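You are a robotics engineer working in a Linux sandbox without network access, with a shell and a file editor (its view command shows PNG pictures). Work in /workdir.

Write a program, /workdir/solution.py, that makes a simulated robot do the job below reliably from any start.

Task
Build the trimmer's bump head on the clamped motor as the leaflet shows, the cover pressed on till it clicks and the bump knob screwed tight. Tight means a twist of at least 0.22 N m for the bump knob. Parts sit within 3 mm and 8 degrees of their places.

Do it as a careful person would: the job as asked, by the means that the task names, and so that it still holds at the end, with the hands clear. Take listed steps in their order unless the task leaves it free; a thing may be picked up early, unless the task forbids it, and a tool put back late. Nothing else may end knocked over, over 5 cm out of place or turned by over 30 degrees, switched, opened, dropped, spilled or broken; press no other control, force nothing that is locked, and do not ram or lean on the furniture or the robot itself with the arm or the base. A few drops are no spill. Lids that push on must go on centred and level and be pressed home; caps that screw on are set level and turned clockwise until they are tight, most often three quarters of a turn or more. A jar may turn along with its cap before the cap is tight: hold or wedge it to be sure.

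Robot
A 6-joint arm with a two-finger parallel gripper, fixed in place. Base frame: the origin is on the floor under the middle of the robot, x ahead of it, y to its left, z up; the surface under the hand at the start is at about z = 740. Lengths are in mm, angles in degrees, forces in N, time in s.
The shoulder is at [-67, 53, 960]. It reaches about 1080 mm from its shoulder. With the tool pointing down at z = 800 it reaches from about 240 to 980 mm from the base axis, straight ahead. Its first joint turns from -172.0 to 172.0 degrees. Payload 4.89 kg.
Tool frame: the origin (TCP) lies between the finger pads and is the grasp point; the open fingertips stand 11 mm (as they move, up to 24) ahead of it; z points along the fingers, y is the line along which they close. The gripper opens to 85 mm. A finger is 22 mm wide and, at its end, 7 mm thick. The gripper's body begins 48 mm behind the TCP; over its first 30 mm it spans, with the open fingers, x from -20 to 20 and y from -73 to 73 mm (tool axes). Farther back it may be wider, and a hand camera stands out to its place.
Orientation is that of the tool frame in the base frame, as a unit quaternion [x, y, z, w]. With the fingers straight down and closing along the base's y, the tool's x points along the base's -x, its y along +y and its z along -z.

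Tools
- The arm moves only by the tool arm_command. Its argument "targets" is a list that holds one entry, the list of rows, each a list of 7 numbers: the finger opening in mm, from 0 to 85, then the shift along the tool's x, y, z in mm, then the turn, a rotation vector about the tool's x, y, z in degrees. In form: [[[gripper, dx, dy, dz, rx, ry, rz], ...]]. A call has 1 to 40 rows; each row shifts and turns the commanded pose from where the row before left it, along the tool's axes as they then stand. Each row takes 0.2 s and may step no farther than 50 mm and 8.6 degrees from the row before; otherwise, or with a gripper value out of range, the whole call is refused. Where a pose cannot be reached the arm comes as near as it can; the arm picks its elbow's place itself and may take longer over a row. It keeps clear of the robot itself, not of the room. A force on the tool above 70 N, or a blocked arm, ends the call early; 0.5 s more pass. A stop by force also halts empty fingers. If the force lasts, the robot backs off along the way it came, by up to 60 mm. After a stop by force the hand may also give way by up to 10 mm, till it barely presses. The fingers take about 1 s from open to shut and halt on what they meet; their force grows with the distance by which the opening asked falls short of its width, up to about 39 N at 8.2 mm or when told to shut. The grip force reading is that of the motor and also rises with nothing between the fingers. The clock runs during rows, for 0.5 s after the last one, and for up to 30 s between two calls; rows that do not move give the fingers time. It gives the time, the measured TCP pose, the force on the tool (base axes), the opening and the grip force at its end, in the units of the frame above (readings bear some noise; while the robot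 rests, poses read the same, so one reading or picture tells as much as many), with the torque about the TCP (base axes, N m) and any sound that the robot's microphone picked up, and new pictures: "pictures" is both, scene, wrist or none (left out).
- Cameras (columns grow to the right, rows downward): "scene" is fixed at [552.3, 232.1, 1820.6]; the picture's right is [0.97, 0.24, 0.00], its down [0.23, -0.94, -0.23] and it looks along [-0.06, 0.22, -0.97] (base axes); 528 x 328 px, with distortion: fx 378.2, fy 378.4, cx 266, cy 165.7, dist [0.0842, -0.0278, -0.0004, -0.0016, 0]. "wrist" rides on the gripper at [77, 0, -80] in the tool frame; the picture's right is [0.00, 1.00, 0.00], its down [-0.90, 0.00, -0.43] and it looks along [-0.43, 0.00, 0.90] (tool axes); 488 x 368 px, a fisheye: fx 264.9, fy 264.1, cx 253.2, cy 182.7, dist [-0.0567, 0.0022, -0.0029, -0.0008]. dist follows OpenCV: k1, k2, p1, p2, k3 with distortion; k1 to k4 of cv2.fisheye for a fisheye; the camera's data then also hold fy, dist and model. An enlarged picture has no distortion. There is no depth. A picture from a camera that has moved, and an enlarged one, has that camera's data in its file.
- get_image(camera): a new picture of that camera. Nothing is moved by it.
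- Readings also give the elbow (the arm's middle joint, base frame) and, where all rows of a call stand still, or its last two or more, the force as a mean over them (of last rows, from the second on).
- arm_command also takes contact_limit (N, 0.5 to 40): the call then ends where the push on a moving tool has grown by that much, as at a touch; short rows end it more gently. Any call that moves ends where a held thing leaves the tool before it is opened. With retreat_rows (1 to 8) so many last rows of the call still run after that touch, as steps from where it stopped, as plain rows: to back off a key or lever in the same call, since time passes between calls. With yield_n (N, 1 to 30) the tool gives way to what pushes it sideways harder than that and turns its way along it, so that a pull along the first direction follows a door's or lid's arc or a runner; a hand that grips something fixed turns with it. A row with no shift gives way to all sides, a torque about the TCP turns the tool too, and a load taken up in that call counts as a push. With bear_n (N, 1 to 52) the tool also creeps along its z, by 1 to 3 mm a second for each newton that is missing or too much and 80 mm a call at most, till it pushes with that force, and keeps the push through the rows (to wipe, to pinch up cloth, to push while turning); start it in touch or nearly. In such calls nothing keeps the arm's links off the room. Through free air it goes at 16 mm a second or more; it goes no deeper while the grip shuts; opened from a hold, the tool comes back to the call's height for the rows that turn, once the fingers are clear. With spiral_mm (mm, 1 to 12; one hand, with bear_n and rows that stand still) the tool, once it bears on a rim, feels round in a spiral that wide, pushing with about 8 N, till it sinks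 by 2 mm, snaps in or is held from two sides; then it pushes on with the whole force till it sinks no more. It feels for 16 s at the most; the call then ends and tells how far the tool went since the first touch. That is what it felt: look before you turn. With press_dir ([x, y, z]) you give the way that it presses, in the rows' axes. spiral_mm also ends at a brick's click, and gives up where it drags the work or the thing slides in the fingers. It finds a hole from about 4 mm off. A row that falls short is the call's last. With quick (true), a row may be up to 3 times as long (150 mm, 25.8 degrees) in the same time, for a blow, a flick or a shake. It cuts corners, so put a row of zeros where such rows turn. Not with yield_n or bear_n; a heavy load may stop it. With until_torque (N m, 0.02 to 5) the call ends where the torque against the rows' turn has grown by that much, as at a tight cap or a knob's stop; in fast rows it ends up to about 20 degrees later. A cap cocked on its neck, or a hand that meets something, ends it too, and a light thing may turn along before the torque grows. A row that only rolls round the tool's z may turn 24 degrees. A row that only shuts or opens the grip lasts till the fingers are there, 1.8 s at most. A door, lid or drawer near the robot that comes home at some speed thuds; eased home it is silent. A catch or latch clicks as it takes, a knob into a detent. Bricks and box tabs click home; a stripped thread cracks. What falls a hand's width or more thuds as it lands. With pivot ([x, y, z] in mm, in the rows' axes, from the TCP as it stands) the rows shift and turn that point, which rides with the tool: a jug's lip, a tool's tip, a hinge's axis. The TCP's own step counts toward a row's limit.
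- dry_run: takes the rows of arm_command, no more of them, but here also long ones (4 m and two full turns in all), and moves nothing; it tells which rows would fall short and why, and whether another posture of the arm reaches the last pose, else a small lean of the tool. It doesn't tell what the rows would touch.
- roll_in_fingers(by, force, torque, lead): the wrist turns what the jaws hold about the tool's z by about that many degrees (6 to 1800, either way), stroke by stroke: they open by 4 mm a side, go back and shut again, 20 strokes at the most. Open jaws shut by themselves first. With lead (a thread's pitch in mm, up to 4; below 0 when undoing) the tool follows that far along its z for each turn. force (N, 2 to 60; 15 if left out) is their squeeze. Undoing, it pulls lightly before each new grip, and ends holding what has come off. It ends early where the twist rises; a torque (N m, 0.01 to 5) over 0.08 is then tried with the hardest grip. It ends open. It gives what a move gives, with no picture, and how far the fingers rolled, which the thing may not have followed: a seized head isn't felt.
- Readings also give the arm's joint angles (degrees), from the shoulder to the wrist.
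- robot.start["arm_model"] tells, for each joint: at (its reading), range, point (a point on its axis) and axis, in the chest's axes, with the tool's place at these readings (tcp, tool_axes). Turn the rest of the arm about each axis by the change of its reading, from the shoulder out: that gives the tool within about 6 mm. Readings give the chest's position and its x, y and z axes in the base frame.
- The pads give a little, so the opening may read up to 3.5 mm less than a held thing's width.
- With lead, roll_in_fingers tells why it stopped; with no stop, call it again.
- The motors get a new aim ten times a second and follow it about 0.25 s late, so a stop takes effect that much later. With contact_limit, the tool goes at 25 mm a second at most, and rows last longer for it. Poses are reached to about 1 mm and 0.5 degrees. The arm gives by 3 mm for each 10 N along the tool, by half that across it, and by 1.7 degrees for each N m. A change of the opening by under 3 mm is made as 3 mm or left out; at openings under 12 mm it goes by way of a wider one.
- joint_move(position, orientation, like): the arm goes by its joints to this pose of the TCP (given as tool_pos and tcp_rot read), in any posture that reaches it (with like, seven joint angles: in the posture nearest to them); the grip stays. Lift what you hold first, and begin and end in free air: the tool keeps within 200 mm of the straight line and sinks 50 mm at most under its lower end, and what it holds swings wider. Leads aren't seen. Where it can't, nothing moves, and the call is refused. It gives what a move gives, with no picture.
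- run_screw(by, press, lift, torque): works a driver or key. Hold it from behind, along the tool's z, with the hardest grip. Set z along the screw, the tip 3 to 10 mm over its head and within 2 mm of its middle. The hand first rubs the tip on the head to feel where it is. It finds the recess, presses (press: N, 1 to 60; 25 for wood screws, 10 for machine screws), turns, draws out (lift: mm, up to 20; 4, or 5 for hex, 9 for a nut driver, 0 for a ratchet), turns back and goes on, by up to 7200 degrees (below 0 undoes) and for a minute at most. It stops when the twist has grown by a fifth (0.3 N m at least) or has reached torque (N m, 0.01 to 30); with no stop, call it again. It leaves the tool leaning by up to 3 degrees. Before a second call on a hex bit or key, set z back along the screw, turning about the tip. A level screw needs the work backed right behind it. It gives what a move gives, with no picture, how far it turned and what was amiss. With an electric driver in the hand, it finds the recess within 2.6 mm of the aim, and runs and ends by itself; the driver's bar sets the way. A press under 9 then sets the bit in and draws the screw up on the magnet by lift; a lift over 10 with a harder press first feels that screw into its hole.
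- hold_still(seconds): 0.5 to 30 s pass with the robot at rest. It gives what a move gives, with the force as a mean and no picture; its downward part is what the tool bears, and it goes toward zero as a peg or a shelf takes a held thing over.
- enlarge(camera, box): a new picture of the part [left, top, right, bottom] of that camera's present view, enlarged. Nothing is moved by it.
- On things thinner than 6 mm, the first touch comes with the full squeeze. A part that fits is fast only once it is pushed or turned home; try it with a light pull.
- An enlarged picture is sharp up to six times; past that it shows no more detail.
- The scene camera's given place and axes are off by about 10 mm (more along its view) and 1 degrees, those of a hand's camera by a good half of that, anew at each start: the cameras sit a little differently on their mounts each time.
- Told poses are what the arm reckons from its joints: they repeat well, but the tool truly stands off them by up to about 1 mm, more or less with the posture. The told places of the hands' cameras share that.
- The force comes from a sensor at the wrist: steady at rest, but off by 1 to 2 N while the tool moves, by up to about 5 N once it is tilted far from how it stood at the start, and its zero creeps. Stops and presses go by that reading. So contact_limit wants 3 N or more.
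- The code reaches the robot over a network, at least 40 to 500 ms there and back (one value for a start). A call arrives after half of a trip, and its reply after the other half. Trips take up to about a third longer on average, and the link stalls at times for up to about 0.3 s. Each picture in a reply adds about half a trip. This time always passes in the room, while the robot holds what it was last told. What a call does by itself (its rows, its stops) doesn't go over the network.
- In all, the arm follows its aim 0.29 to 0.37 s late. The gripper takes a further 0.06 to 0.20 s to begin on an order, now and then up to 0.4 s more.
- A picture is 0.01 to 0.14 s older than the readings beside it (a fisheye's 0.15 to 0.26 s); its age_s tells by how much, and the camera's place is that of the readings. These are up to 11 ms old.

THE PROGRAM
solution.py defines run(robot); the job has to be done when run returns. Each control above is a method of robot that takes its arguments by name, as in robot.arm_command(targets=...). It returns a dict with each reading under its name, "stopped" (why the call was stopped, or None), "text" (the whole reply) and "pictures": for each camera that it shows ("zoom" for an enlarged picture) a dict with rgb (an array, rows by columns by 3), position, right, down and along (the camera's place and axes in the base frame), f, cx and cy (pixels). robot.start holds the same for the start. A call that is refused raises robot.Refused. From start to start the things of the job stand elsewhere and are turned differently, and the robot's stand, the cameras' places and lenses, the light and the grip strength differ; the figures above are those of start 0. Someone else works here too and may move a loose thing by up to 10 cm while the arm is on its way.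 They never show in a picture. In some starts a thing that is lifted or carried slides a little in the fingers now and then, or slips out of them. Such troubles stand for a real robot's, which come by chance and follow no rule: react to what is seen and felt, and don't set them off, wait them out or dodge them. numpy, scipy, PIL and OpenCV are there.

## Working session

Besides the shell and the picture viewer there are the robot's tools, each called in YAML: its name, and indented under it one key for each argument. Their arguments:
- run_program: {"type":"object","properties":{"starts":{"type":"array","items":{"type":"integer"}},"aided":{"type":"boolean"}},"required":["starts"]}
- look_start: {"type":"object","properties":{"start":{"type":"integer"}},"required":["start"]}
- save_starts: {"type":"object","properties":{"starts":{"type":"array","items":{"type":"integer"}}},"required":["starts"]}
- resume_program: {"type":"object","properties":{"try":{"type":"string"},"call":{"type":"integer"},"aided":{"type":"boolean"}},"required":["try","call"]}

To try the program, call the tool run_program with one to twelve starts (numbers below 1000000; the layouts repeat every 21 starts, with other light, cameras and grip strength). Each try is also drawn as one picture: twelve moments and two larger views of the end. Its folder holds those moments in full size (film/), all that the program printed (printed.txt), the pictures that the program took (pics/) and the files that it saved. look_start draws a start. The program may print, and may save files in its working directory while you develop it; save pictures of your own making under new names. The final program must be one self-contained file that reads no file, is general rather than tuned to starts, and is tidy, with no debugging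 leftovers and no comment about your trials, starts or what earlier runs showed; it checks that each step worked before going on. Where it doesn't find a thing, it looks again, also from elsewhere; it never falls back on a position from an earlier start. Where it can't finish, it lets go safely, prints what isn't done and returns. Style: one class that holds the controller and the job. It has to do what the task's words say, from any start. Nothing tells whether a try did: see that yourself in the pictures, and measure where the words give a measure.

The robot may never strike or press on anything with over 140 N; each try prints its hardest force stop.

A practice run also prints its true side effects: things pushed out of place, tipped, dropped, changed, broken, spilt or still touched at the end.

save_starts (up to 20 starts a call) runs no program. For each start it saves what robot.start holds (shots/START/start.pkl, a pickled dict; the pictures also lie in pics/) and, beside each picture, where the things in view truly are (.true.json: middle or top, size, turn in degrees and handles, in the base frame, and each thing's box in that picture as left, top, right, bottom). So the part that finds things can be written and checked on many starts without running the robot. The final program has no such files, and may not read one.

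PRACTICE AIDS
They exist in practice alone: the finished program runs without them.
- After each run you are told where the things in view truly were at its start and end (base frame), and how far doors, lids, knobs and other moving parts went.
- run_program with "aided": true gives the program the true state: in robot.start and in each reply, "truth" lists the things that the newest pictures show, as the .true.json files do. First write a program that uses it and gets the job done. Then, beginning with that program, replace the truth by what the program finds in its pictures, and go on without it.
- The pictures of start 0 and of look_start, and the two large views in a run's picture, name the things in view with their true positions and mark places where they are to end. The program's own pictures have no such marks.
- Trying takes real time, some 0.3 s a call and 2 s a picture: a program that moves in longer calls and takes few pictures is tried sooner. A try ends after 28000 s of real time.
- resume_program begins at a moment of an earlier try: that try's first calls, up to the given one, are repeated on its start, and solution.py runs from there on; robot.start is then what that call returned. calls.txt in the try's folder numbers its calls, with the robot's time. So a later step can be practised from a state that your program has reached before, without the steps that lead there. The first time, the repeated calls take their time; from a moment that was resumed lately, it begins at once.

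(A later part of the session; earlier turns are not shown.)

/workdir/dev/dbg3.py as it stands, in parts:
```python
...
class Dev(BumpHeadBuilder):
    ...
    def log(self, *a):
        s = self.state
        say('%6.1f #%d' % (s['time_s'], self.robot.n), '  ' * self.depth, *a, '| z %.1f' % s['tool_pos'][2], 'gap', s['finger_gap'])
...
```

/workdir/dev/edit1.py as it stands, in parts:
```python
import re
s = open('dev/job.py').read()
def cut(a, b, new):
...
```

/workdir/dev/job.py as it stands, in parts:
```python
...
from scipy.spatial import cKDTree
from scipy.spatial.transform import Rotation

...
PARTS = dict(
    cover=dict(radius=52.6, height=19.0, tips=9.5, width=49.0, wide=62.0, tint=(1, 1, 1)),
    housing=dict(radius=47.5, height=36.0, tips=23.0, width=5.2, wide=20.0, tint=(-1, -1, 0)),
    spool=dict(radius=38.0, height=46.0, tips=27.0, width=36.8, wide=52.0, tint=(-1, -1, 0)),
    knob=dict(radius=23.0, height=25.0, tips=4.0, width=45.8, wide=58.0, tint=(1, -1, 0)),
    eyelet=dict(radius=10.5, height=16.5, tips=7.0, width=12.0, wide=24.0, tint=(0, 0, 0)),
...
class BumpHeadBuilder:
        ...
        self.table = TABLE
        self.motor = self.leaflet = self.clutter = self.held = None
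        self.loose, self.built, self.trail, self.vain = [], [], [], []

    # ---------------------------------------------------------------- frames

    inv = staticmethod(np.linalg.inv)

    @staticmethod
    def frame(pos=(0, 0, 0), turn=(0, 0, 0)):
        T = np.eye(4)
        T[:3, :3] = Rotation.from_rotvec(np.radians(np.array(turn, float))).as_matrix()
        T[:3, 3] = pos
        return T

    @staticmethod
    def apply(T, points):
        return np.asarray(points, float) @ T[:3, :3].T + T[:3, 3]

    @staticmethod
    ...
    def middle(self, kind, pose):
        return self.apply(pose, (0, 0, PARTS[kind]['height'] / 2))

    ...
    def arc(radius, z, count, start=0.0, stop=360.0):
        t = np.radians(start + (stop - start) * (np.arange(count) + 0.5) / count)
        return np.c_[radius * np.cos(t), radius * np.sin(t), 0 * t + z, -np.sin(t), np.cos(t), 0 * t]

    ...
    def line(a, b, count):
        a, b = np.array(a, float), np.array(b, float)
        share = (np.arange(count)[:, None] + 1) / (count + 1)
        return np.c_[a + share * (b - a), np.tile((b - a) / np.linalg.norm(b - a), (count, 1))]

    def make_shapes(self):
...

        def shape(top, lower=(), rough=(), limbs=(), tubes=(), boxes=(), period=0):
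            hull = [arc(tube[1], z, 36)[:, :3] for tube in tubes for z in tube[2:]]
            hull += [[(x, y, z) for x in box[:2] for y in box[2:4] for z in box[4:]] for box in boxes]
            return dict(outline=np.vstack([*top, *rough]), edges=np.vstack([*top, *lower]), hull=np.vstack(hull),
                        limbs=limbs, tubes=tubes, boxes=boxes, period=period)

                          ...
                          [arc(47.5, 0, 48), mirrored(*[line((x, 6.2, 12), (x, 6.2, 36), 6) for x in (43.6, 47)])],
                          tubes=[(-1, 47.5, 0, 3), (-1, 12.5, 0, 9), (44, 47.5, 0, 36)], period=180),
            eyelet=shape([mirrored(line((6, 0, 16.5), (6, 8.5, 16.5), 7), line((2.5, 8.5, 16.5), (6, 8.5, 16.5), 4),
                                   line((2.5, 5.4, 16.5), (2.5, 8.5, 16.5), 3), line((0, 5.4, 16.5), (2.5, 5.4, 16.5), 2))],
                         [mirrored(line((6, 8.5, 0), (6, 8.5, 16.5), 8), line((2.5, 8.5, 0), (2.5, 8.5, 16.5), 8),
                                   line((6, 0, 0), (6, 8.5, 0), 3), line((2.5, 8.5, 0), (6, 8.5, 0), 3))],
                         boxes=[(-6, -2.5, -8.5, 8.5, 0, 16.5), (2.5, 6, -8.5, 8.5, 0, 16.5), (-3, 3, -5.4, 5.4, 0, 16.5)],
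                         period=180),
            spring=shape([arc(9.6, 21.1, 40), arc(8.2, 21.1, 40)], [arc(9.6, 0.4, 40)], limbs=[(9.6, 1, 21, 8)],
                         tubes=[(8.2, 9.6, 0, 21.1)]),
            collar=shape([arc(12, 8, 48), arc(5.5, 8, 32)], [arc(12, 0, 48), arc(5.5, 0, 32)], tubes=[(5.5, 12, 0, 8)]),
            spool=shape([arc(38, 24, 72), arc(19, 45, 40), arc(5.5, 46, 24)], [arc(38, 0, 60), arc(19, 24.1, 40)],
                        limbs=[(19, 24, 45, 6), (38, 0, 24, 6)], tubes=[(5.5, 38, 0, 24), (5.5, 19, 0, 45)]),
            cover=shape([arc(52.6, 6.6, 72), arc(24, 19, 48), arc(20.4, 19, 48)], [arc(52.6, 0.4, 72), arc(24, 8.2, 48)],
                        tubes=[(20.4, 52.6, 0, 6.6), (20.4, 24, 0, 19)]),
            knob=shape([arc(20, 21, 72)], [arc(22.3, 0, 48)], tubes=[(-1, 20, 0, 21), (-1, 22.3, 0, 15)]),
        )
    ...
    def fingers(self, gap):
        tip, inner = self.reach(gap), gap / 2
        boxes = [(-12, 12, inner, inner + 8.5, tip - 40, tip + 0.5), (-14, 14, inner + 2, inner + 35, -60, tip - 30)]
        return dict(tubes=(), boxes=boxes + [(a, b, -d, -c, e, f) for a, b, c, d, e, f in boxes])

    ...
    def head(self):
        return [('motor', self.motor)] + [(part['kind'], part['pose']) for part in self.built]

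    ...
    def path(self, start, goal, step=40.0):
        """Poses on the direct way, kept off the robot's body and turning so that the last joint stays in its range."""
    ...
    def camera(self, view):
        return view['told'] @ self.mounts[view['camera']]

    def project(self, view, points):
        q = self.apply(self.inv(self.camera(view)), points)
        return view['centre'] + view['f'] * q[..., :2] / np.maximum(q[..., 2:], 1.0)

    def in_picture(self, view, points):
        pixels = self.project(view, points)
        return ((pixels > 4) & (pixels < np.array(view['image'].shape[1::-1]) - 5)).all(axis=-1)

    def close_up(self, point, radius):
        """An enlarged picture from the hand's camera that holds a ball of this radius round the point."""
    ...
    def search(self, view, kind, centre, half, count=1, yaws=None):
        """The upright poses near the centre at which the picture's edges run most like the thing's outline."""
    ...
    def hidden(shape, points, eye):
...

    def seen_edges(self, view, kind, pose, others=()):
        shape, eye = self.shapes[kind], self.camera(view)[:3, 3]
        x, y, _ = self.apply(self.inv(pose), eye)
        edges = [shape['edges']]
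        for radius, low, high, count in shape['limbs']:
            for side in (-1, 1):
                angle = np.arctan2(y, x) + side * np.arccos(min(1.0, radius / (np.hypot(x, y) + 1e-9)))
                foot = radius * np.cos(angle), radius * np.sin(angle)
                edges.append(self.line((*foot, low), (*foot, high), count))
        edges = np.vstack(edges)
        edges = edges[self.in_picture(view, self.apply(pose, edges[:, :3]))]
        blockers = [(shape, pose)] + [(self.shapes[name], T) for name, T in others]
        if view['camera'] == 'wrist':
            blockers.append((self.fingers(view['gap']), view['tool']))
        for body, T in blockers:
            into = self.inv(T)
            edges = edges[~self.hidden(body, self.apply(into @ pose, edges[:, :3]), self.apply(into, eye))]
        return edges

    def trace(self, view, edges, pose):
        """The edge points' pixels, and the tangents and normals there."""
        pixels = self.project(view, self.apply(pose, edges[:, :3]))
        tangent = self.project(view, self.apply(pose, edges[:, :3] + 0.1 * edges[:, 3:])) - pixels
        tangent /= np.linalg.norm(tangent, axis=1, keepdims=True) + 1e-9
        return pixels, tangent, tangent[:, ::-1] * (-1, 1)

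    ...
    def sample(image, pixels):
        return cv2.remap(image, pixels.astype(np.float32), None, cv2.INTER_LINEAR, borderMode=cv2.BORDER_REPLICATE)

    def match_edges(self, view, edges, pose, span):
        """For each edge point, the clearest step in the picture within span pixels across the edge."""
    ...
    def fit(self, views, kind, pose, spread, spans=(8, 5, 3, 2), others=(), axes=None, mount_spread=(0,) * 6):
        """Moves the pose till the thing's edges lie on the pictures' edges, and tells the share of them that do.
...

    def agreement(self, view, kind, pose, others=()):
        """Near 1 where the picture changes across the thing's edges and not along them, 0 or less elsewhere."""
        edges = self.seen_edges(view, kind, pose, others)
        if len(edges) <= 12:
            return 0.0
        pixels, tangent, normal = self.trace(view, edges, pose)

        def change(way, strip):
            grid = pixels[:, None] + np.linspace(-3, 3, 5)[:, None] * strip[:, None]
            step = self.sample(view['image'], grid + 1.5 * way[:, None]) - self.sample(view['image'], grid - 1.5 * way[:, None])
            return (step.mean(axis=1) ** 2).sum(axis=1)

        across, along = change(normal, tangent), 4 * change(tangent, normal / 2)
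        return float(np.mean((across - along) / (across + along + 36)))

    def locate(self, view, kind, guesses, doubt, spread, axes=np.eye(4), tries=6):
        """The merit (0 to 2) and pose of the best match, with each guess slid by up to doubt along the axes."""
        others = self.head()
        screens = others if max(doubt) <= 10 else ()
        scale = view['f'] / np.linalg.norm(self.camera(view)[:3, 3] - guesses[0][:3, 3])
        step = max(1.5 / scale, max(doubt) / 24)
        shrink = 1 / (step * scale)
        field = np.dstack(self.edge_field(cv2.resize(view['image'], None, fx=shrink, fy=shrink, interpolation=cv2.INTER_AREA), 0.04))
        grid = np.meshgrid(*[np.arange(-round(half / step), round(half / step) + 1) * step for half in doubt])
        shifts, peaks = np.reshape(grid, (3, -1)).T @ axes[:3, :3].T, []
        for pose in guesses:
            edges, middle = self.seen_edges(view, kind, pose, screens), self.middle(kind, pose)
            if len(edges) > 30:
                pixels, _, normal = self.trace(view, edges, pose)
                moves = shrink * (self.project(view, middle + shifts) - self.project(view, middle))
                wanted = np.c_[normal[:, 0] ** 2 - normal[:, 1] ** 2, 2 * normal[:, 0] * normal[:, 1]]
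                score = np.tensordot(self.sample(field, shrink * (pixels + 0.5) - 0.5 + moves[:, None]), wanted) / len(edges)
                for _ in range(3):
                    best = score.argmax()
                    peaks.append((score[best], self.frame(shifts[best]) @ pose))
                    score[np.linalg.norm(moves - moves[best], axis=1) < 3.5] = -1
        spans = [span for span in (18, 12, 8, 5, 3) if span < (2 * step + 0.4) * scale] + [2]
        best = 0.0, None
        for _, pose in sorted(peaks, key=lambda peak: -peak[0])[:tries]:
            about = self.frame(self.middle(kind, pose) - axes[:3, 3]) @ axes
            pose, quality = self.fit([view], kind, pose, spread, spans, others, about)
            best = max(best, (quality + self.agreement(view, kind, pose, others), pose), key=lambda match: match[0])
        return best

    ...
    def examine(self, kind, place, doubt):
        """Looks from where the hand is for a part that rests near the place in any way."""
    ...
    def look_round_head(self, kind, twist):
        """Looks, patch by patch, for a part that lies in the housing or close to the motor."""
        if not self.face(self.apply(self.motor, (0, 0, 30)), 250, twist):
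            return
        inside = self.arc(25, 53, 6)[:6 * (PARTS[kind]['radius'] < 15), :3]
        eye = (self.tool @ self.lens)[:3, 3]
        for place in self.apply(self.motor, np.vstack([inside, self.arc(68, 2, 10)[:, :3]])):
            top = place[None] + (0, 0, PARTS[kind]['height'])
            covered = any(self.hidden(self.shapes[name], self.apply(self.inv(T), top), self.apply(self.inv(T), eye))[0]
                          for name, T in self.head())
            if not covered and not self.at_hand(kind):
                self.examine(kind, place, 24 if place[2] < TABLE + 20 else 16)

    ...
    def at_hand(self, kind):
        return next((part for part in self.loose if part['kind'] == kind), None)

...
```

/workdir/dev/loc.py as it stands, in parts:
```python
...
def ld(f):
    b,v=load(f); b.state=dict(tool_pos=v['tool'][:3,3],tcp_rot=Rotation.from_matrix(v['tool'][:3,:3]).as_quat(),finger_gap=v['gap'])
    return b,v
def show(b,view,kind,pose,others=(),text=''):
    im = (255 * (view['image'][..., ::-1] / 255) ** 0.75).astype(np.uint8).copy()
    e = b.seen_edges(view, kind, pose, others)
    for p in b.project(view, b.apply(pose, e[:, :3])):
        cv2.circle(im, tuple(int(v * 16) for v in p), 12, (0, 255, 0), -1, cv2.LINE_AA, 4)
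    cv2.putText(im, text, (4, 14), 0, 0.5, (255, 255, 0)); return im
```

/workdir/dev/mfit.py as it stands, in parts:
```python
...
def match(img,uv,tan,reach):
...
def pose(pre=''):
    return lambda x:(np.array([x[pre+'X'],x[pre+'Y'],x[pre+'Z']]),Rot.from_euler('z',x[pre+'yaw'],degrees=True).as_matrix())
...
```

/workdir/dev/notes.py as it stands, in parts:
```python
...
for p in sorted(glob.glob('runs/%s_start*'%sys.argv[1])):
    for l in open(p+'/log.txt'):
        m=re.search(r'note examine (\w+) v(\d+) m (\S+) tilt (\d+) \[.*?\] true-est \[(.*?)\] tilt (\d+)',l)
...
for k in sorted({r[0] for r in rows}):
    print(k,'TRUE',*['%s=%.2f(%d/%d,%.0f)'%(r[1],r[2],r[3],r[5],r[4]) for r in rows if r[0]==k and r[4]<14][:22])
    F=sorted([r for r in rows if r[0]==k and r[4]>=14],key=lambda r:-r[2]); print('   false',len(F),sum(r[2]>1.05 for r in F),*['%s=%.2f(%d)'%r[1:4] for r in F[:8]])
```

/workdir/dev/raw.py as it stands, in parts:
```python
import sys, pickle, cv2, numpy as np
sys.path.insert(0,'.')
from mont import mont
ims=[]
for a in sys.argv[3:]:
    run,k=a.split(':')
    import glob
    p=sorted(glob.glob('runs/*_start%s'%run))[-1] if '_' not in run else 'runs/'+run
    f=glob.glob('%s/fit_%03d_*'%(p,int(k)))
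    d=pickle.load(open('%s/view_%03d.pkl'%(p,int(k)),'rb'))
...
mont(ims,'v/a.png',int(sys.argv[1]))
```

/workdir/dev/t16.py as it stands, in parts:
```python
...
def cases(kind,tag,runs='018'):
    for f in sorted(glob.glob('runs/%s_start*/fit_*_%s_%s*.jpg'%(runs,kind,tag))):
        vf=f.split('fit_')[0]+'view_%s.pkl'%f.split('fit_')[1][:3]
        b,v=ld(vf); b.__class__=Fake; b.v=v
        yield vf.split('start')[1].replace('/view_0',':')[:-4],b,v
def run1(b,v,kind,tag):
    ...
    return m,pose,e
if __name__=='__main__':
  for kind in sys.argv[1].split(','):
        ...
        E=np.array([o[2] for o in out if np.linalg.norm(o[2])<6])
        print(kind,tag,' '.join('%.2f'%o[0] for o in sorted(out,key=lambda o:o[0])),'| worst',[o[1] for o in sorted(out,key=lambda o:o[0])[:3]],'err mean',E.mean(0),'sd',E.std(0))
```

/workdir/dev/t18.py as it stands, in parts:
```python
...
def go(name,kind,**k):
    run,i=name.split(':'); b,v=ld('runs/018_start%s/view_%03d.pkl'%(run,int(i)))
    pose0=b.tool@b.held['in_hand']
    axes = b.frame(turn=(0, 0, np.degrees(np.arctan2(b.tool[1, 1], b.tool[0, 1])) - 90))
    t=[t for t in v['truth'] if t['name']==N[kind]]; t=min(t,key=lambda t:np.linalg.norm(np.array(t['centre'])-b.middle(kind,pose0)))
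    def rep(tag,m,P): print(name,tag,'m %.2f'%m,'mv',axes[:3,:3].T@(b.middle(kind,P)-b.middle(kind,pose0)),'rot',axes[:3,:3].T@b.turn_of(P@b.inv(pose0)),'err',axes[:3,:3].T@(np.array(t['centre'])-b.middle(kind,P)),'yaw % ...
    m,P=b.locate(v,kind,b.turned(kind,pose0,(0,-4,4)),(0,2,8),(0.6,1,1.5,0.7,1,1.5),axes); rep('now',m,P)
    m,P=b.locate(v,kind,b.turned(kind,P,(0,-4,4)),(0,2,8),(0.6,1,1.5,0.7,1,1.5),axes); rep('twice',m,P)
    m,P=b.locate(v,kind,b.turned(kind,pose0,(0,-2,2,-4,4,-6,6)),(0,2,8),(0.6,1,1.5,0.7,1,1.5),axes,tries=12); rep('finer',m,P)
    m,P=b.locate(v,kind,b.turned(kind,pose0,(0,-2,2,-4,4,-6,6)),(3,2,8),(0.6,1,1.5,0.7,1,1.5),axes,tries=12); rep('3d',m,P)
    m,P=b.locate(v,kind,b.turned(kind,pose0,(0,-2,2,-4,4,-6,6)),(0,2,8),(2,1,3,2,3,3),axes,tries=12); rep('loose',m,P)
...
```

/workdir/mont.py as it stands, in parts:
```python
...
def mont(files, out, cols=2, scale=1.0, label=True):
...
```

View /workdir/v/a.png

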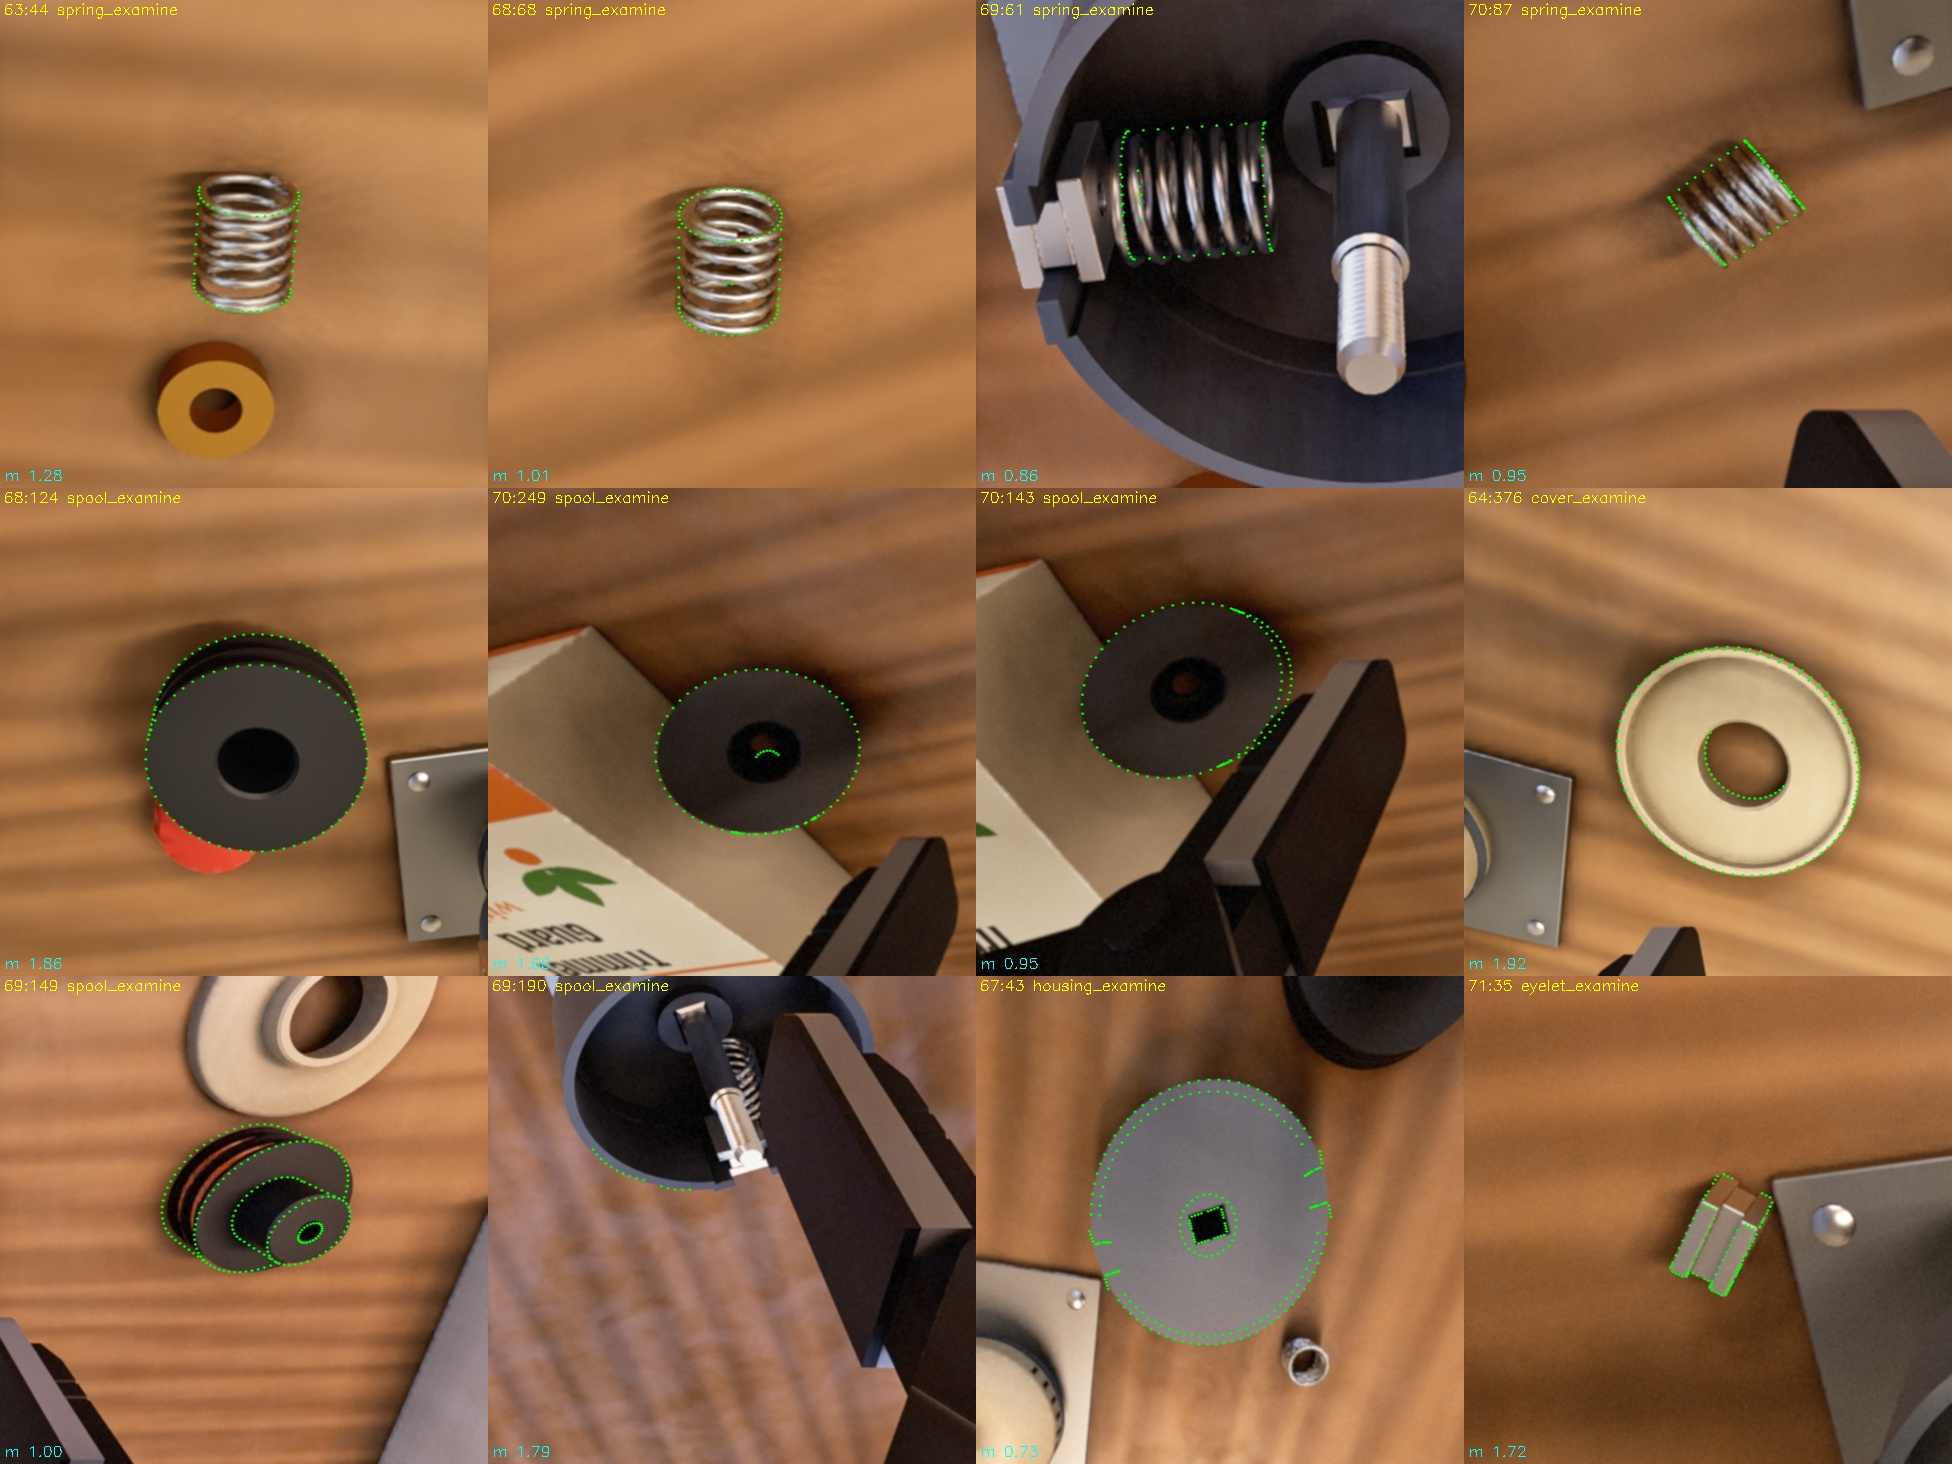

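```bash
cd /workdir && cp dev/job.py dev/job_v4.py && python3 - <<'EOF'
s=open('dev/job.py').read()
def sub(a,b,new):
    global s
    i=s.index(a); j=s.index(b,i); s=s[:i]+new+s[j:]
def rep(a,b):
    global s
    assert s.count(a)==1,(a,s.count(a)); s=s.replace(a,b)
rep("def shape(top, lower=(), rough=(), limbs=(), tubes=(), boxes=(), period=0):","def shape(top, lower=(), rough=(), under=(), limbs=(), tubes=(), boxes=(), period=0):")
rep("""edges=np.vstack([*top, *lower]), hull=np.vstack(hull),
                        limbs=limbs,""","""edges=np.vstack([*top, *lower]), under=under,
                        hull=np.vstack(hull), limbs=limbs,""")
sub("            spring=shape(","        )\n\n    @staticmethod\n    def reach",'''            spring=shape([arc(9.6, 21.1, 40), arc(8.2, 21.1, 40)], [arc(9.6, 0.4, 40)], under=[arc(9.6, z, 24) for z in (5, 9, 13, 17)],
                         limbs=[(9.6, 1, 21, 8)], tubes=[(8.2, 9.6, 0, 21.1)]),
            collar=shape([arc(12, 8, 48), arc(5.5, 8, 32)], [arc(12, 0, 48), arc(5.5, 0, 32)], limbs=[(12, 0, 8, 4)],
                         tubes=[(5.5, 12, 0, 8)]),
            spool=shape([arc(38, 24, 72), arc(19, 45, 40), arc(5.5, 46, 24)], [arc(38, 0, 60), arc(19, 24.1, 40)],
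                        under=[arc(13.5, 0, 32), arc(38, 12, 48)], limbs=[(19, 24, 45, 6), (38, 0, 24, 6)],
                        tubes=[(5.5, 38, 0, 24), (5.5, 19, 0, 45)]),
            cover=shape([arc(52.6, 6.6, 72), arc(24, 19, 48), arc(20.4, 19, 48)], [arc(52.6, 0.4, 72), arc(24, 8.2, 48)],
                        under=[arc(20.4, 5, 40), arc(48.5, 0, 60)], tubes=[(48.5, 52.6, 0, 6.6), (20.4, 52.6, 5, 6.6), (20.4, 24, 5, 19)]),
            knob=shape([arc(20.1, 21, 72)], [arc(22.3, 0, 48)], under=[arc(20, 0, 48), arc(4.5, 0, 16), arc(22.3, 15, 24)],
                       limbs=[(22.6, 0, 15, 4)], tubes=[(-1, 20, 0, 21), (-1, 22.3, 0, 15)]),
''')
sub("    def seen_edges(","    def trace(",'''    def own_edges(self, view, kind, pose):
        """The edge points that the thing turns towards the camera."""
        shape, eye = self.shapes[kind], self.apply(self.inv(pose), self.camera(view)[:3, 3])
        edges = [shape['edges'], *(shape['under'] if pose[2, 2] < 0.7 else ())]
        for radius, low, high, count in shape['limbs']:
            for side in (-1, 1):
                angle = np.arctan2(eye[1], eye[0]) + side * np.arccos(min(1.0, radius / (np.hypot(*eye[:2]) + 1e-9)))
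                foot = radius * np.cos(angle), radius * np.sin(angle)
                edges.append(self.line((*foot, low), (*foot, high), count))
        edges = np.vstack(edges)
        return edges[~self.hidden(shape, edges[:, :3], eye)]

    def in_sight(self, view, points, others):
        seen, blockers = self.in_picture(view, points), [(self.shapes[name], T) for name, T in others]
        if view['camera'] == 'wrist':
            blockers.append((self.fingers(view['gap']), view['tool']))
        for body, T in blockers:
            into = self.inv(T)
            seen[seen] = ~self.hidden(body, self.apply(into, points[seen]), self.apply(into, self.camera(view)[:3, 3]))
        return seen

    def seen_edges(self, view, kind, pose, others=()):
        edges = self.own_edges(view, kind, pose)
        return edges[self.in_sight(view, self.apply(pose, edges[:, :3]), others)]

    def weighed_edges(self, view, kind, pose, others):
        """The edge points in sight and the share of each in the outline; the shares add up to less than 1 if much is hidden."""
        edges = self.own_edges(view, kind, pose)
        points = self.apply(pose, edges[:, :3])
        pixels, seen = self.project(view, points), self.in_sight(view, points, others)
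        shares = 1 / np.exp(-cdist(pixels, pixels, 'sqeuclidean') / (0.03 * pixels.var(axis=0).sum())).sum(axis=1)
        return edges[seen], shares[seen] / max(shares[seen].sum(), 0.55 * shares.sum())

''')
rep("from scipy.spatial.transform","from scipy.spatial.distance import cdist\nfrom scipy.spatial.transform")
sub("    def agreement(","    def locate(",'''    def merit(self, view, kind, pose, others):
        """Up to 1 for the picture's edges lying on the part's, and up to 1 more for their running the same way."""
        edges, shares = self.weighed_edges(view, kind, pose, others)
        if len(edges) <= 12:
            return 0.0
        pixels, tangent, normal = self.trace(view, edges, pose)
        found, _, clear = self.match_edges(view, edges, pose, 2)

        def change(way, strip):
            grid = pixels[:, None] + np.linspace(-3, 3, 5)[:, None] * strip[:, None]
            step = self.sample(view['image'], grid + 1.5 * way[:, None]) - self.sample(view['image'], grid - 1.5 * way[:, None])
            return (step.mean(axis=1) ** 2).sum(axis=1)

        across, along = change(normal, tangent), 4 * change(tangent, normal / 2)
        lying = (clear > 0.1) * (np.linalg.norm(found - pixels, axis=1) < 1.3)
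        return float(shares @ (lying + (across - along) / (across + along + 36)))

''')
rep("            edges, middle = self.seen_edges(view, kind, pose, screens), self.middle(kind, pose)","            (edges, shares), middle = self.weighed_edges(view, kind, pose, screens), self.middle(kind, pose)")
rep("wanted = np.c_[normal","wanted = shares[:, None] * np.c_[normal")
rep(", wanted) / len(edges)",", wanted)")
rep("""            pose, quality = self.fit([view], kind, pose, spread, spans, others, about)
            best = max(best, (quality + self.agreement(view, kind, pose, others), pose), key=lambda match: match[0])""","""            pose = self.fit([view], kind, pose, spread, spans, others, about)[0]
            best = max(best, (self.merit(view, kind, pose, others), pose), key=lambda match: match[0])""")
sub("        eye = (self.tool @ self.lens)[:3, 3]\n","                self.examine(kind, place, 24 if","""        places = self.apply(self.motor, np.vstack([inside, self.arc(68, 2, 10)[:, :3]]))
        view = self.close_up(self.apply(self.motor, (0, 0, 30)), 150)
        for place in places[self.in_sight(view, places + (0, 0, PARTS[kind]['height']), self.head())]:
            if not self.at_hand(kind):
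""")
open('dev/job.py','w').write(s)
EOF
cat > dev/t20.py <<'EOF'
# examine on the saved views of a run: true cases and the former false matches
from t16 import *
from multiprocessing import Pool
def rows(run):
    out=[]
    for p in sorted(glob.glob('runs/%s_start*'%run)):
        for l in open(p+'/log.txt'):
            m=re.search(r'note examine (\w+) v(\d+) m (\S+) tilt (\d+) (\[.*?\]) true-est (\[.*?\]) tilt (\d+)',l)
            if m: out.append(dict(kind=m[1],f='%s/view_%03d.pkl'%(p,int(m[2])),name=p.split('start')[1]+':'+m[2],m=float(m[3]),at=np.array(eval(m[5])),e=np.array(eval(m[6])),tilt=int(m[7])))
    return out
class F2(Fake):
    def note(self,kind,m,pose): self.out=m,pose
def one(r):
    cv2.setNumThreads(1)
    b,v=ld(r['f']); b.__class__=F2; b.v=v; kind=r['kind']
    true=r['at']+r['e']; c=(true if r['true'] else r['at'])+(5,-6,0)
    level=b.table+(53 if c[2]>790 else 0)
    t0=time.time(); b.examine(kind,(c[0],c[1],level),16 if level>780 else 24); m,pose=b.out
    if pose is None: return r,0,0,99,0
    cv2.imwrite('v/ex/%s.jpg'%r['name'].replace(':','_'),show(b,v,kind,pose,b.head(),'%s %.2f'%(r['name'],m)))
    return r,m,np.degrees(np.arccos(pose[2,2].clip(-1,1))),np.linalg.norm(b.middle(kind,pose)-true),time.time()-t0
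if __name__=='__main__':
    import os; os.makedirs('v/ex',exist_ok=True)
    R=rows(sys.argv[1]); todo=[]
    for k in sys.argv[2].split(','):
        T=[dict(r,true=True) for r in R if r['kind']==k and (np.linalg.norm(r['e'])<14 or r['name'] in ('63:60',))]
        F=[]
        for r in sorted([r for r in R if r['kind']==k and np.linalg.norm(r['e'])>=45],key=lambda r:-r['m']):
            if all(np.linalg.norm(r['at']-q['at'])>6 for q in F): F.append(dict(r,true=False))
        todo+=T[:14]+F[:14]
    with Pool(2) as P: res=P.map(one,todo,1)
    for k in sys.argv[2].split(','):
        print(k,'TRUE',*['%s=%.2f(%d/%d,%.0f)'%(r['name'],m,t,r['tilt'],e) for r,m,t,e,_ in res if r['kind']==k and r['true']])
        print('   false',*['%s=%.2f(%d)'%(r['name'],m,t) for r,m,t,e,_ in sorted(res,key=lambda x:-x[1]) if r['kind']==k and not r['true']][:8],'%.1fs'%np.mean([x[4] for x in res if x[0]['kind']==k]))
EOF
export OMP_NUM_THREADS=1 OPENBLAS_NUM_THREADS=1; time python3 dev/t20.py 019 collar,spring,eyelet,knob,spool,cover
```

```text
collar TRUE 63:60=1.83(1/0,5) 70:128=1.81(0/0,1) 72:64=1.81(0/0,2)
   false 63:151=0.96(3) 63:74=0.87(78) 63:69=0.86(101) 63:189=0.78(90) 63:120=0.76(91) 63:168=0.70(88) 63:89=0.69(89) 63:161=0.65(89) 0.3s
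spring TRUE 63:44=1.10(94/90,3) 63:47=1.07(91/90,2) 68:63=1.21(90/90,4) 68:68=1.15(91/90,2) 68:69=1.18(91/90,1) 68:73=0.97(92/90,3) 68:74=0.96(92/90,2) 68:78=1.08(90/90,3) 68:83=1.17(90/90,2) 68:84=0.91(91/90,2) 68:88=1.02(89/90,2) 68:89=0.99(92/90,3) 68:94=1.05(89/90,2) 68:98=1.07(89/90,3)
   false 66:77=0.81(90) 66:61=0.51(82) 68:47=0.50(86) 68:46=0.45(2) 72:50=0.42(4) 69:44=0.39(1) 68:80=0.36(2) 69:94=0.34(90) 0.5s
eyelet TRUE 63:34=1.68(0/0,2) 64:39=1.79(0/180,1) 70:32=1.78(0/0,1) 70:73=1.79(0/180,2) 70:77=1.80(0/180,1) 71:35=1.74(89/90,2) 71:90=1.84(0/0,2) 71:96=1.67(0/0,2) 72:34=1.69(0/0,2)
   false 71:68=1.02(90) 70:60=0.89(89) 70:44=0.83(89) 70:45=0.71(88) 70:56=0.68(89) 66:40=0.65(90) 70:71=0.62(89) 64:36=0.59(89) 0.6s
knob TRUE 63:232=1.14(0/0,3) 64:394=1.22(21/180,8)
   false 71:186=1.18(89) 72:163=1.14(89) 72:101=1.12(90) 71:148=1.05(90) 72:123=1.02(90) 72:122=0.95(95) 72:115=0.92(95) 72:84=0.91(90) 5.6s
spool TRUE 68:124=1.85(178/180,3) 69:149=1.78(0/0,2) 69:166=1.83(0/0,1) 69:197=1.82(0/0,2) 69:228=1.78(0/0,1) 70:136=1.62(0/0,1) 70:143=1.37(128/131,4) 70:249=1.52(120/131,3) 70:259=1.36(127/131,4) 70:264=1.54(178/180,2) 71:115=1.56(0/0,1)
   false 69:256=0.85(68) 64:257=0.80(80) 70:142=0.71(90) 69:190=0.71(149) 64:286=0.66(91) 63:220=0.63(89) 70:235=0.63(100) 70:184=0.60(89) 5.2s
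cover TRUE 63:227=1.10(179/180,3) 64:376=1.56(179/180,2) 70:270=1.70(179/180,1)
   false 66:116=1.47(89) 72:79=1.23(112) 69:270=1.19(61) 66:119=1.15(129) 66:126=0.94(90) 71:129=0.89(120) 71:128=0.79(40) 71:126=0.59(40) 6.3s
real	3m1.621s
user	5m40.348s
sys	0m2.373s
```

```bash
cd /workdir && sed -i "s/' '.join('%.2f'%o\[0\] for o in sorted(out,key=lambda o:o\[0\]))/' '.join('%.2f'%o[0] for o in sorted(out,key=lambda o:o[0])[:6]),'med %.2f'%np.median([o[0] for o in out])/" dev/t16.py && python3 dev/t16.py housing,eyelet,spring,collar,spool,cover,knob
```

```text
housing sight 1.75 1.77 1.81 1.81 1.81 1.85 med 1.89 | worst ['54:22', '52:21', '61:22'] err mean [-0.3 -0.3  0.2] sd [1.  0.7 0.4]
housing measure_held 1.53 1.53 1.55 1.59 1.64 1.64 med 1.69 | worst ['55:24', '52:24', '61:24'] err mean [-0.4 -0.1  0.3] sd [1.  0.6 0.8]
housing inspect 1.81 1.82 1.83 1.84 1.84 1.85 med 1.84 | worst ['52:25', '56:25', '59:25'] err mean [-0.2 -0.2  0.3] sd [1.1 0.8 0.7]
eyelet sight 0.03 1.59 1.61 1.66 1.69 1.73 med 1.87 | worst ['52:32', '53:34', '53:33'] err mean [-0.1 -0.3 -0. ] sd [1.  0.7 0.5]
eyelet measure_held 0.94 1.08 1.13 1.18 1.18 1.18 med 1.35 | worst ['55:29', '59:35', '54:29'] err mean [-0.2 -0.5  0.6] sd [1.1 0.7 0.8]
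eyelet inspect 1.34 1.55 1.57 1.70 1.70 1.70 med 1.72 | worst ['59:36', '52:38', '58:30'] err mean [-0.5 -0.5  0.8] sd [1.  0.6 0.5]
spring sight 1.19 1.19 1.24 1.27 1.28 1.30 med 1.42 | worst ['56:37', '57:39', '58:37'] err mean [-0.3 -0.3  0.4] sd [1.1 0.7 0.4]
spring measure_held 1.03 1.10 1.11 1.13 1.15 1.15 med 1.20 | worst ['54:39', '52:42', '58:38'] err mean [ 0.1  0.1 -0.1] sd [1.  0.7 0.8]
spring inspect 1.38 1.41 1.42 1.44 1.48 1.51 med 1.49 | worst ['52:43', '60:40', '53:42'] err mean [-0.6 -0.3  0.7] sd [1.1 0.7 0.6]
collar sight 0.11 1.73 1.76 1.77 1.79 1.79 med 1.85 | worst ['61:42', '52:44', '54:41'] err mean [ 0.  -0.1  0.1] sd [0.9 0.7 0.5]
collar measure_held 1.37 1.46 1.48 1.48 1.55 1.56 med 1.67 | worst ['54:44', '59:45', '52:50'] err mean [-0.2 -0.1  0.1] sd [0.9 0.7 0.7]
collar inspect 1.67 1.70 1.72 1.73 1.73 1.74 med 1.74 | worst ['58:45', '56:45', '57:47'] err mean [-0.1 -0.2  0. ] sd [0.8 0.7 0.6]
spool sight 1.36 1.56 1.59 1.60 1.61 1.62 med 1.65 | worst ['52:53', '53:49', '52:52'] err mean [-0.2 -0.1  0.2] sd [1.1 0.6 0.4]
spool measure_held 1.02 1.12 1.15 1.21 1.25 1.33 med 1.42 | worst ['52:55', '59:50', '54:49'] err mean [-0.4 -0.2  0.2] sd [1.  0.7 0.7]
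spool inspect 1.34 1.50 1.61 1.63 1.64 1.64 med 1.64 | worst ['52:56', '59:51', '55:50'] err mean [-0.  -0.3  0.3] sd [0.8 0.7 0.7]
cover sight 0.01 1.61 1.64 1.66 1.67 1.67 med 1.75 | worst ['59:53', '59:56', '58:52'] err mean [-0.1  0.  -0.4] sd [0.9 0.8 0.4]
cover measure_held 1.51 1.54 1.57 1.58 1.58 1.60 med 1.66 | worst ['53:55', '59:61', '61:57'] err mean [-0.2  0.1 -0. ] sd [0.9 0.7 0.8]
cover inspect 1.76 1.77 1.78 1.79 1.79 1.81 med 1.80 | worst ['53:57', '61:58', '59:62'] err mean [-0.1 -0.   0.2] sd [1.2 0.7 0.7]
knob sight 0.67 0.84 1.03 1.08 1.09 1.11 med 1.17 | worst ['60:57', '52:66', '56:60'] err mean [ 0.1 -0.   0.6] sd [1.1 0.6 0.5]
knob measure_held 1.03 1.18 1.19 1.19 1.20 1.21 med 1.23 | worst ['60:58', '54:62', '53:61'] err mean [-0.5 -0.4  0.6] sd [1.  0.7 0.8]
knob inspect 1.10 1.16 1.16 1.17 1.21 1.25 med 1.23 | worst ['53:62', '61:63', '55:60'] err mean [-0.4 -0.4  0.3] sd [1.2 0.8 0.6]
```

```bash
cd /workdir && cat > dev/ex.py <<'EOF'
import sys,cv2; sys.path.insert(0,'.')
from mont import mont
mont([cv2.imread('v/ex/%s.jpg'%a.replace(':','_')) for a in sys.argv[2:]],'v/a.png',int(sys.argv[1]))
EOF
python3 dev/ex.py 4 71:186 72:163 64:394 71:68 66:116 72:79 63:227 68:84
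```

```text
(no output)
```

View /workdir/v/a.png

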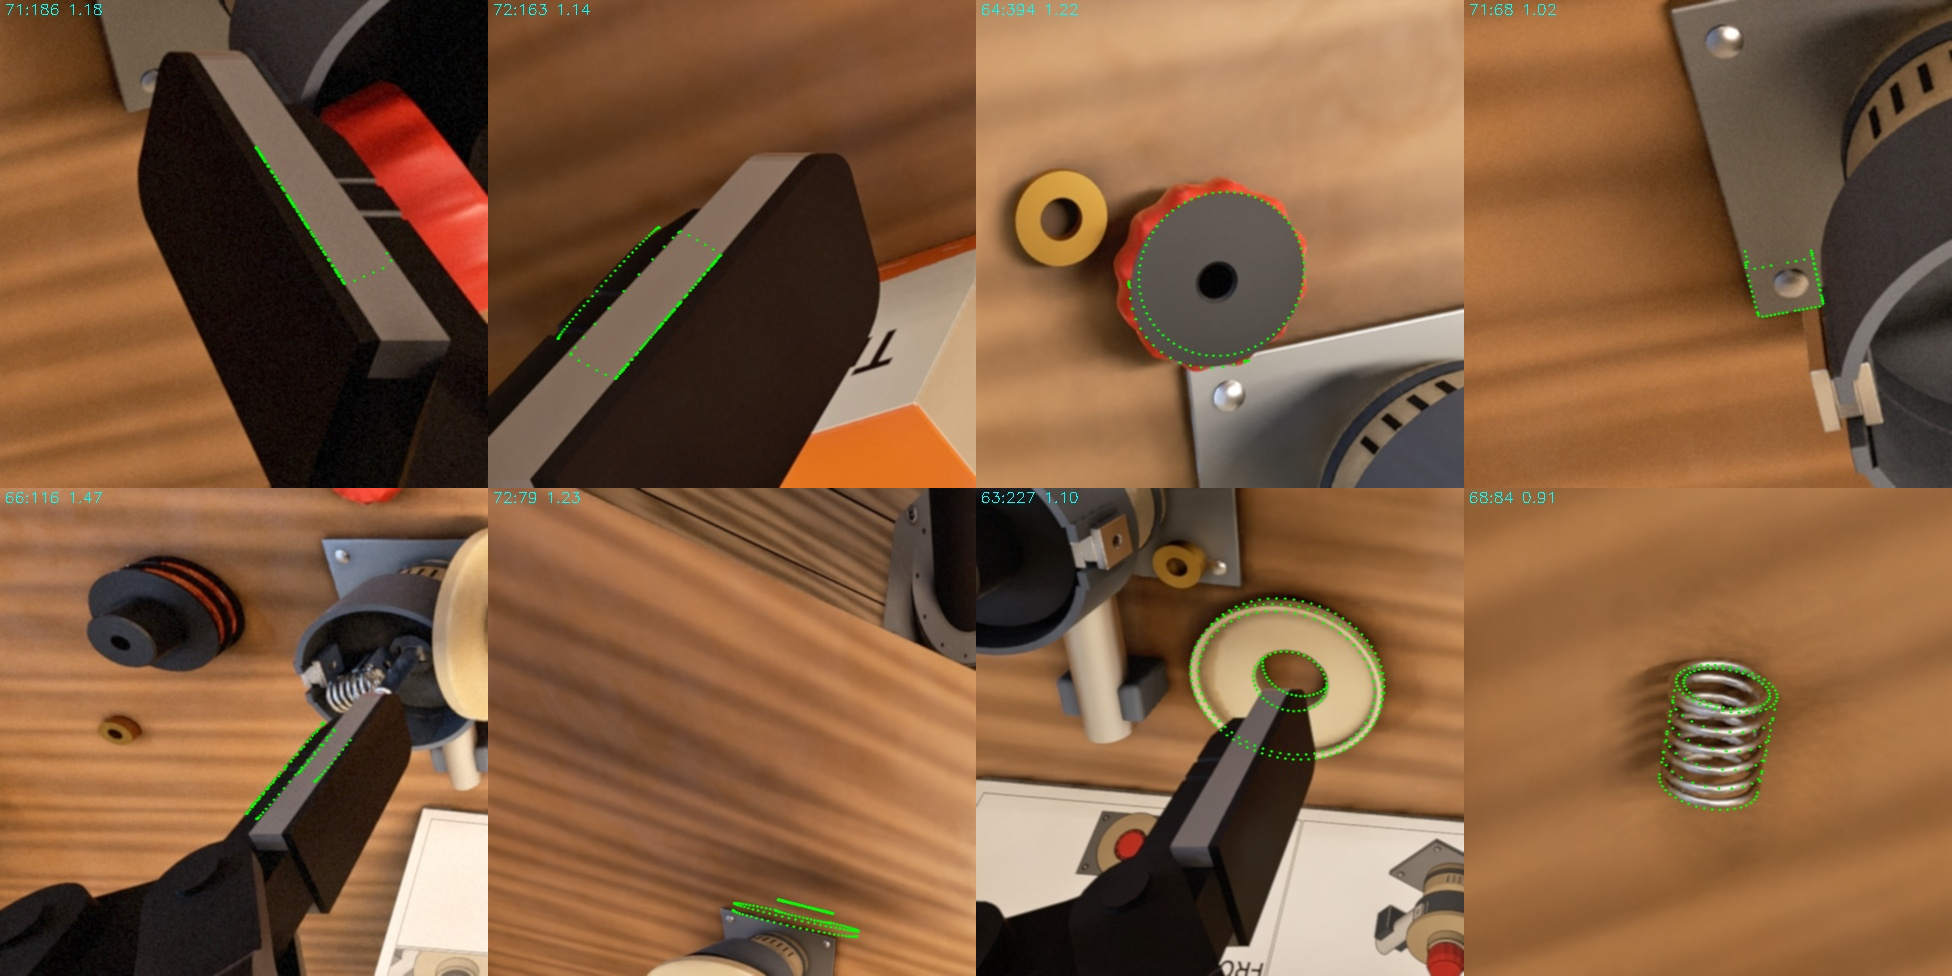

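```bash
cd /workdir && cat > dev/t21.py <<'EOF'
from t16 import *
ims=[]
for n,b,v in list(cases('knob','inspect'))[:3]+list(cases('knob','sight'))[1:8:2]:
    m,pose,e=run1(b,v,'knob','inspect' if v['tag']=='inspect' else 'sight')
    eye=b.apply(b.inv(pose),b.camera(v)[:3,3]); a0=np.arctan2(eye[1],eye[0])
    t=a0+np.radians(np.arange(-120,120,0.25)); r=np.arange(26,18,-0.05)
    P=np.stack(np.broadcast_arrays(r[:,None]*np.cos(t),r[:,None]*np.sin(t),2.0),axis=2)
    im=b.sample(v['image'],b.project(v,b.apply(pose,P)))[...,::-1].astype(np.uint8).copy()
    for rr in (21,22,23,24): im[int((26-rr)/0.05),::6]=(0,255,0)
    ims.append(im)
cv2.imwrite('v/a.png',cv2.resize(np.vstack(ims),None,fx=1.6,fy=1.2))
EOF
python3 dev/t21.py; python3 dev/raw.py 3 r 71:186 71:138 66:167 >/dev/null 2>&1; cp v/a.png v/b.png; python3 dev/t21.py; grep -h "sight knob" runs/019_start64/log.txt | awk '$7>0.9' | cut -c1-140 | head -12
```

```text
1595.0 #724        sight knob v377 m 1.27 moved [-0.5, -1.5, 0.0] tilt 0 true-est [-1.1, 0.1, 0.7] tilt 0 yaw -41.0 | z 830.5 gap 58.0
1598.1 #726        sight knob v378 m 1.25 moved [0.2, 0.4, 0.0] tilt 0 true-est [-1.3, -0.3, 0.7] tilt 0 yaw -41.0 | z 791.1 gap 58.0
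1628.2 #743        sight knob v379 m 1.23 moved [-0.8, 0.4, 0.0] tilt 0 true-est [-0.8, -0.5, 0.7] tilt 0 yaw -41.0 | z 828.8 gap 57.6
1631.2 #745        sight knob v380 m 1.25 moved [0.1, -0.2, 0.0] tilt 0 true-est [-0.9, -0.4, 0.7] tilt 0 yaw -41.0 | z 790.6 gap 57.6
1730.2 #794        sight knob v395 m 1.23 moved [2.6, 1.9, 2.4] tilt 180 true-est [-2.5, -3.5, 1.4] tilt 180 yaw -18.0 | z 831.2 gap 59.2
1738.6 #797        sight knob v396 m 1.38 moved [-2.2, -2.9, 1.1] tilt 180 true-est [-0.2, -0.6, 0.2] tilt 180 yaw -18.0 | z 795.0 gap 59.2
1741.5 #799        sight knob v397 m 1.50 moved [0.4, -0.3, 0.2] tilt 179 true-est [-0.6, -0.3, -0.0] tilt 180 yaw -18.0 | z 796.7 gap 59.2
1780.9 #819        sight knob v398 m 1.04 moved [2.0, 2.5, 1.2] tilt 90 true-est [-0.7, 0.1, 0.8] tilt 90 yaw -105.0 | z 831.6 gap 58.8
1783.4 #821        sight knob v399 m 1.21 moved [0.1, 0.0, 0.0] tilt 90 true-est [-0.8, 0.1, 0.8] tilt 90 yaw -105.0 | z 817.7 gap 58.8
1821.3 #839        sight knob v400 m 1.26 moved [1.7, 2.8, 0.0] tilt 0 true-est [-0.2, -0.3, 0.7] tilt 0 yaw -9.0 | z 828.7 gap 58.5
1824.4 #841        sight knob v401 m 1.27 moved [0.2, -0.1, 0.0] tilt 0 true-est [-0.5, -0.2, 0.7] tilt 0 yaw -9.0 | z 790.0 gap 58.5
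1989.3 #958        sight knob v404 m 1.32 moved [0.0, 0.7, 0.0] tilt 0 true-est [-0.7, -0.2, 0.7] tilt 0 yaw -14.0 | z 829.4 gap 58.0
```

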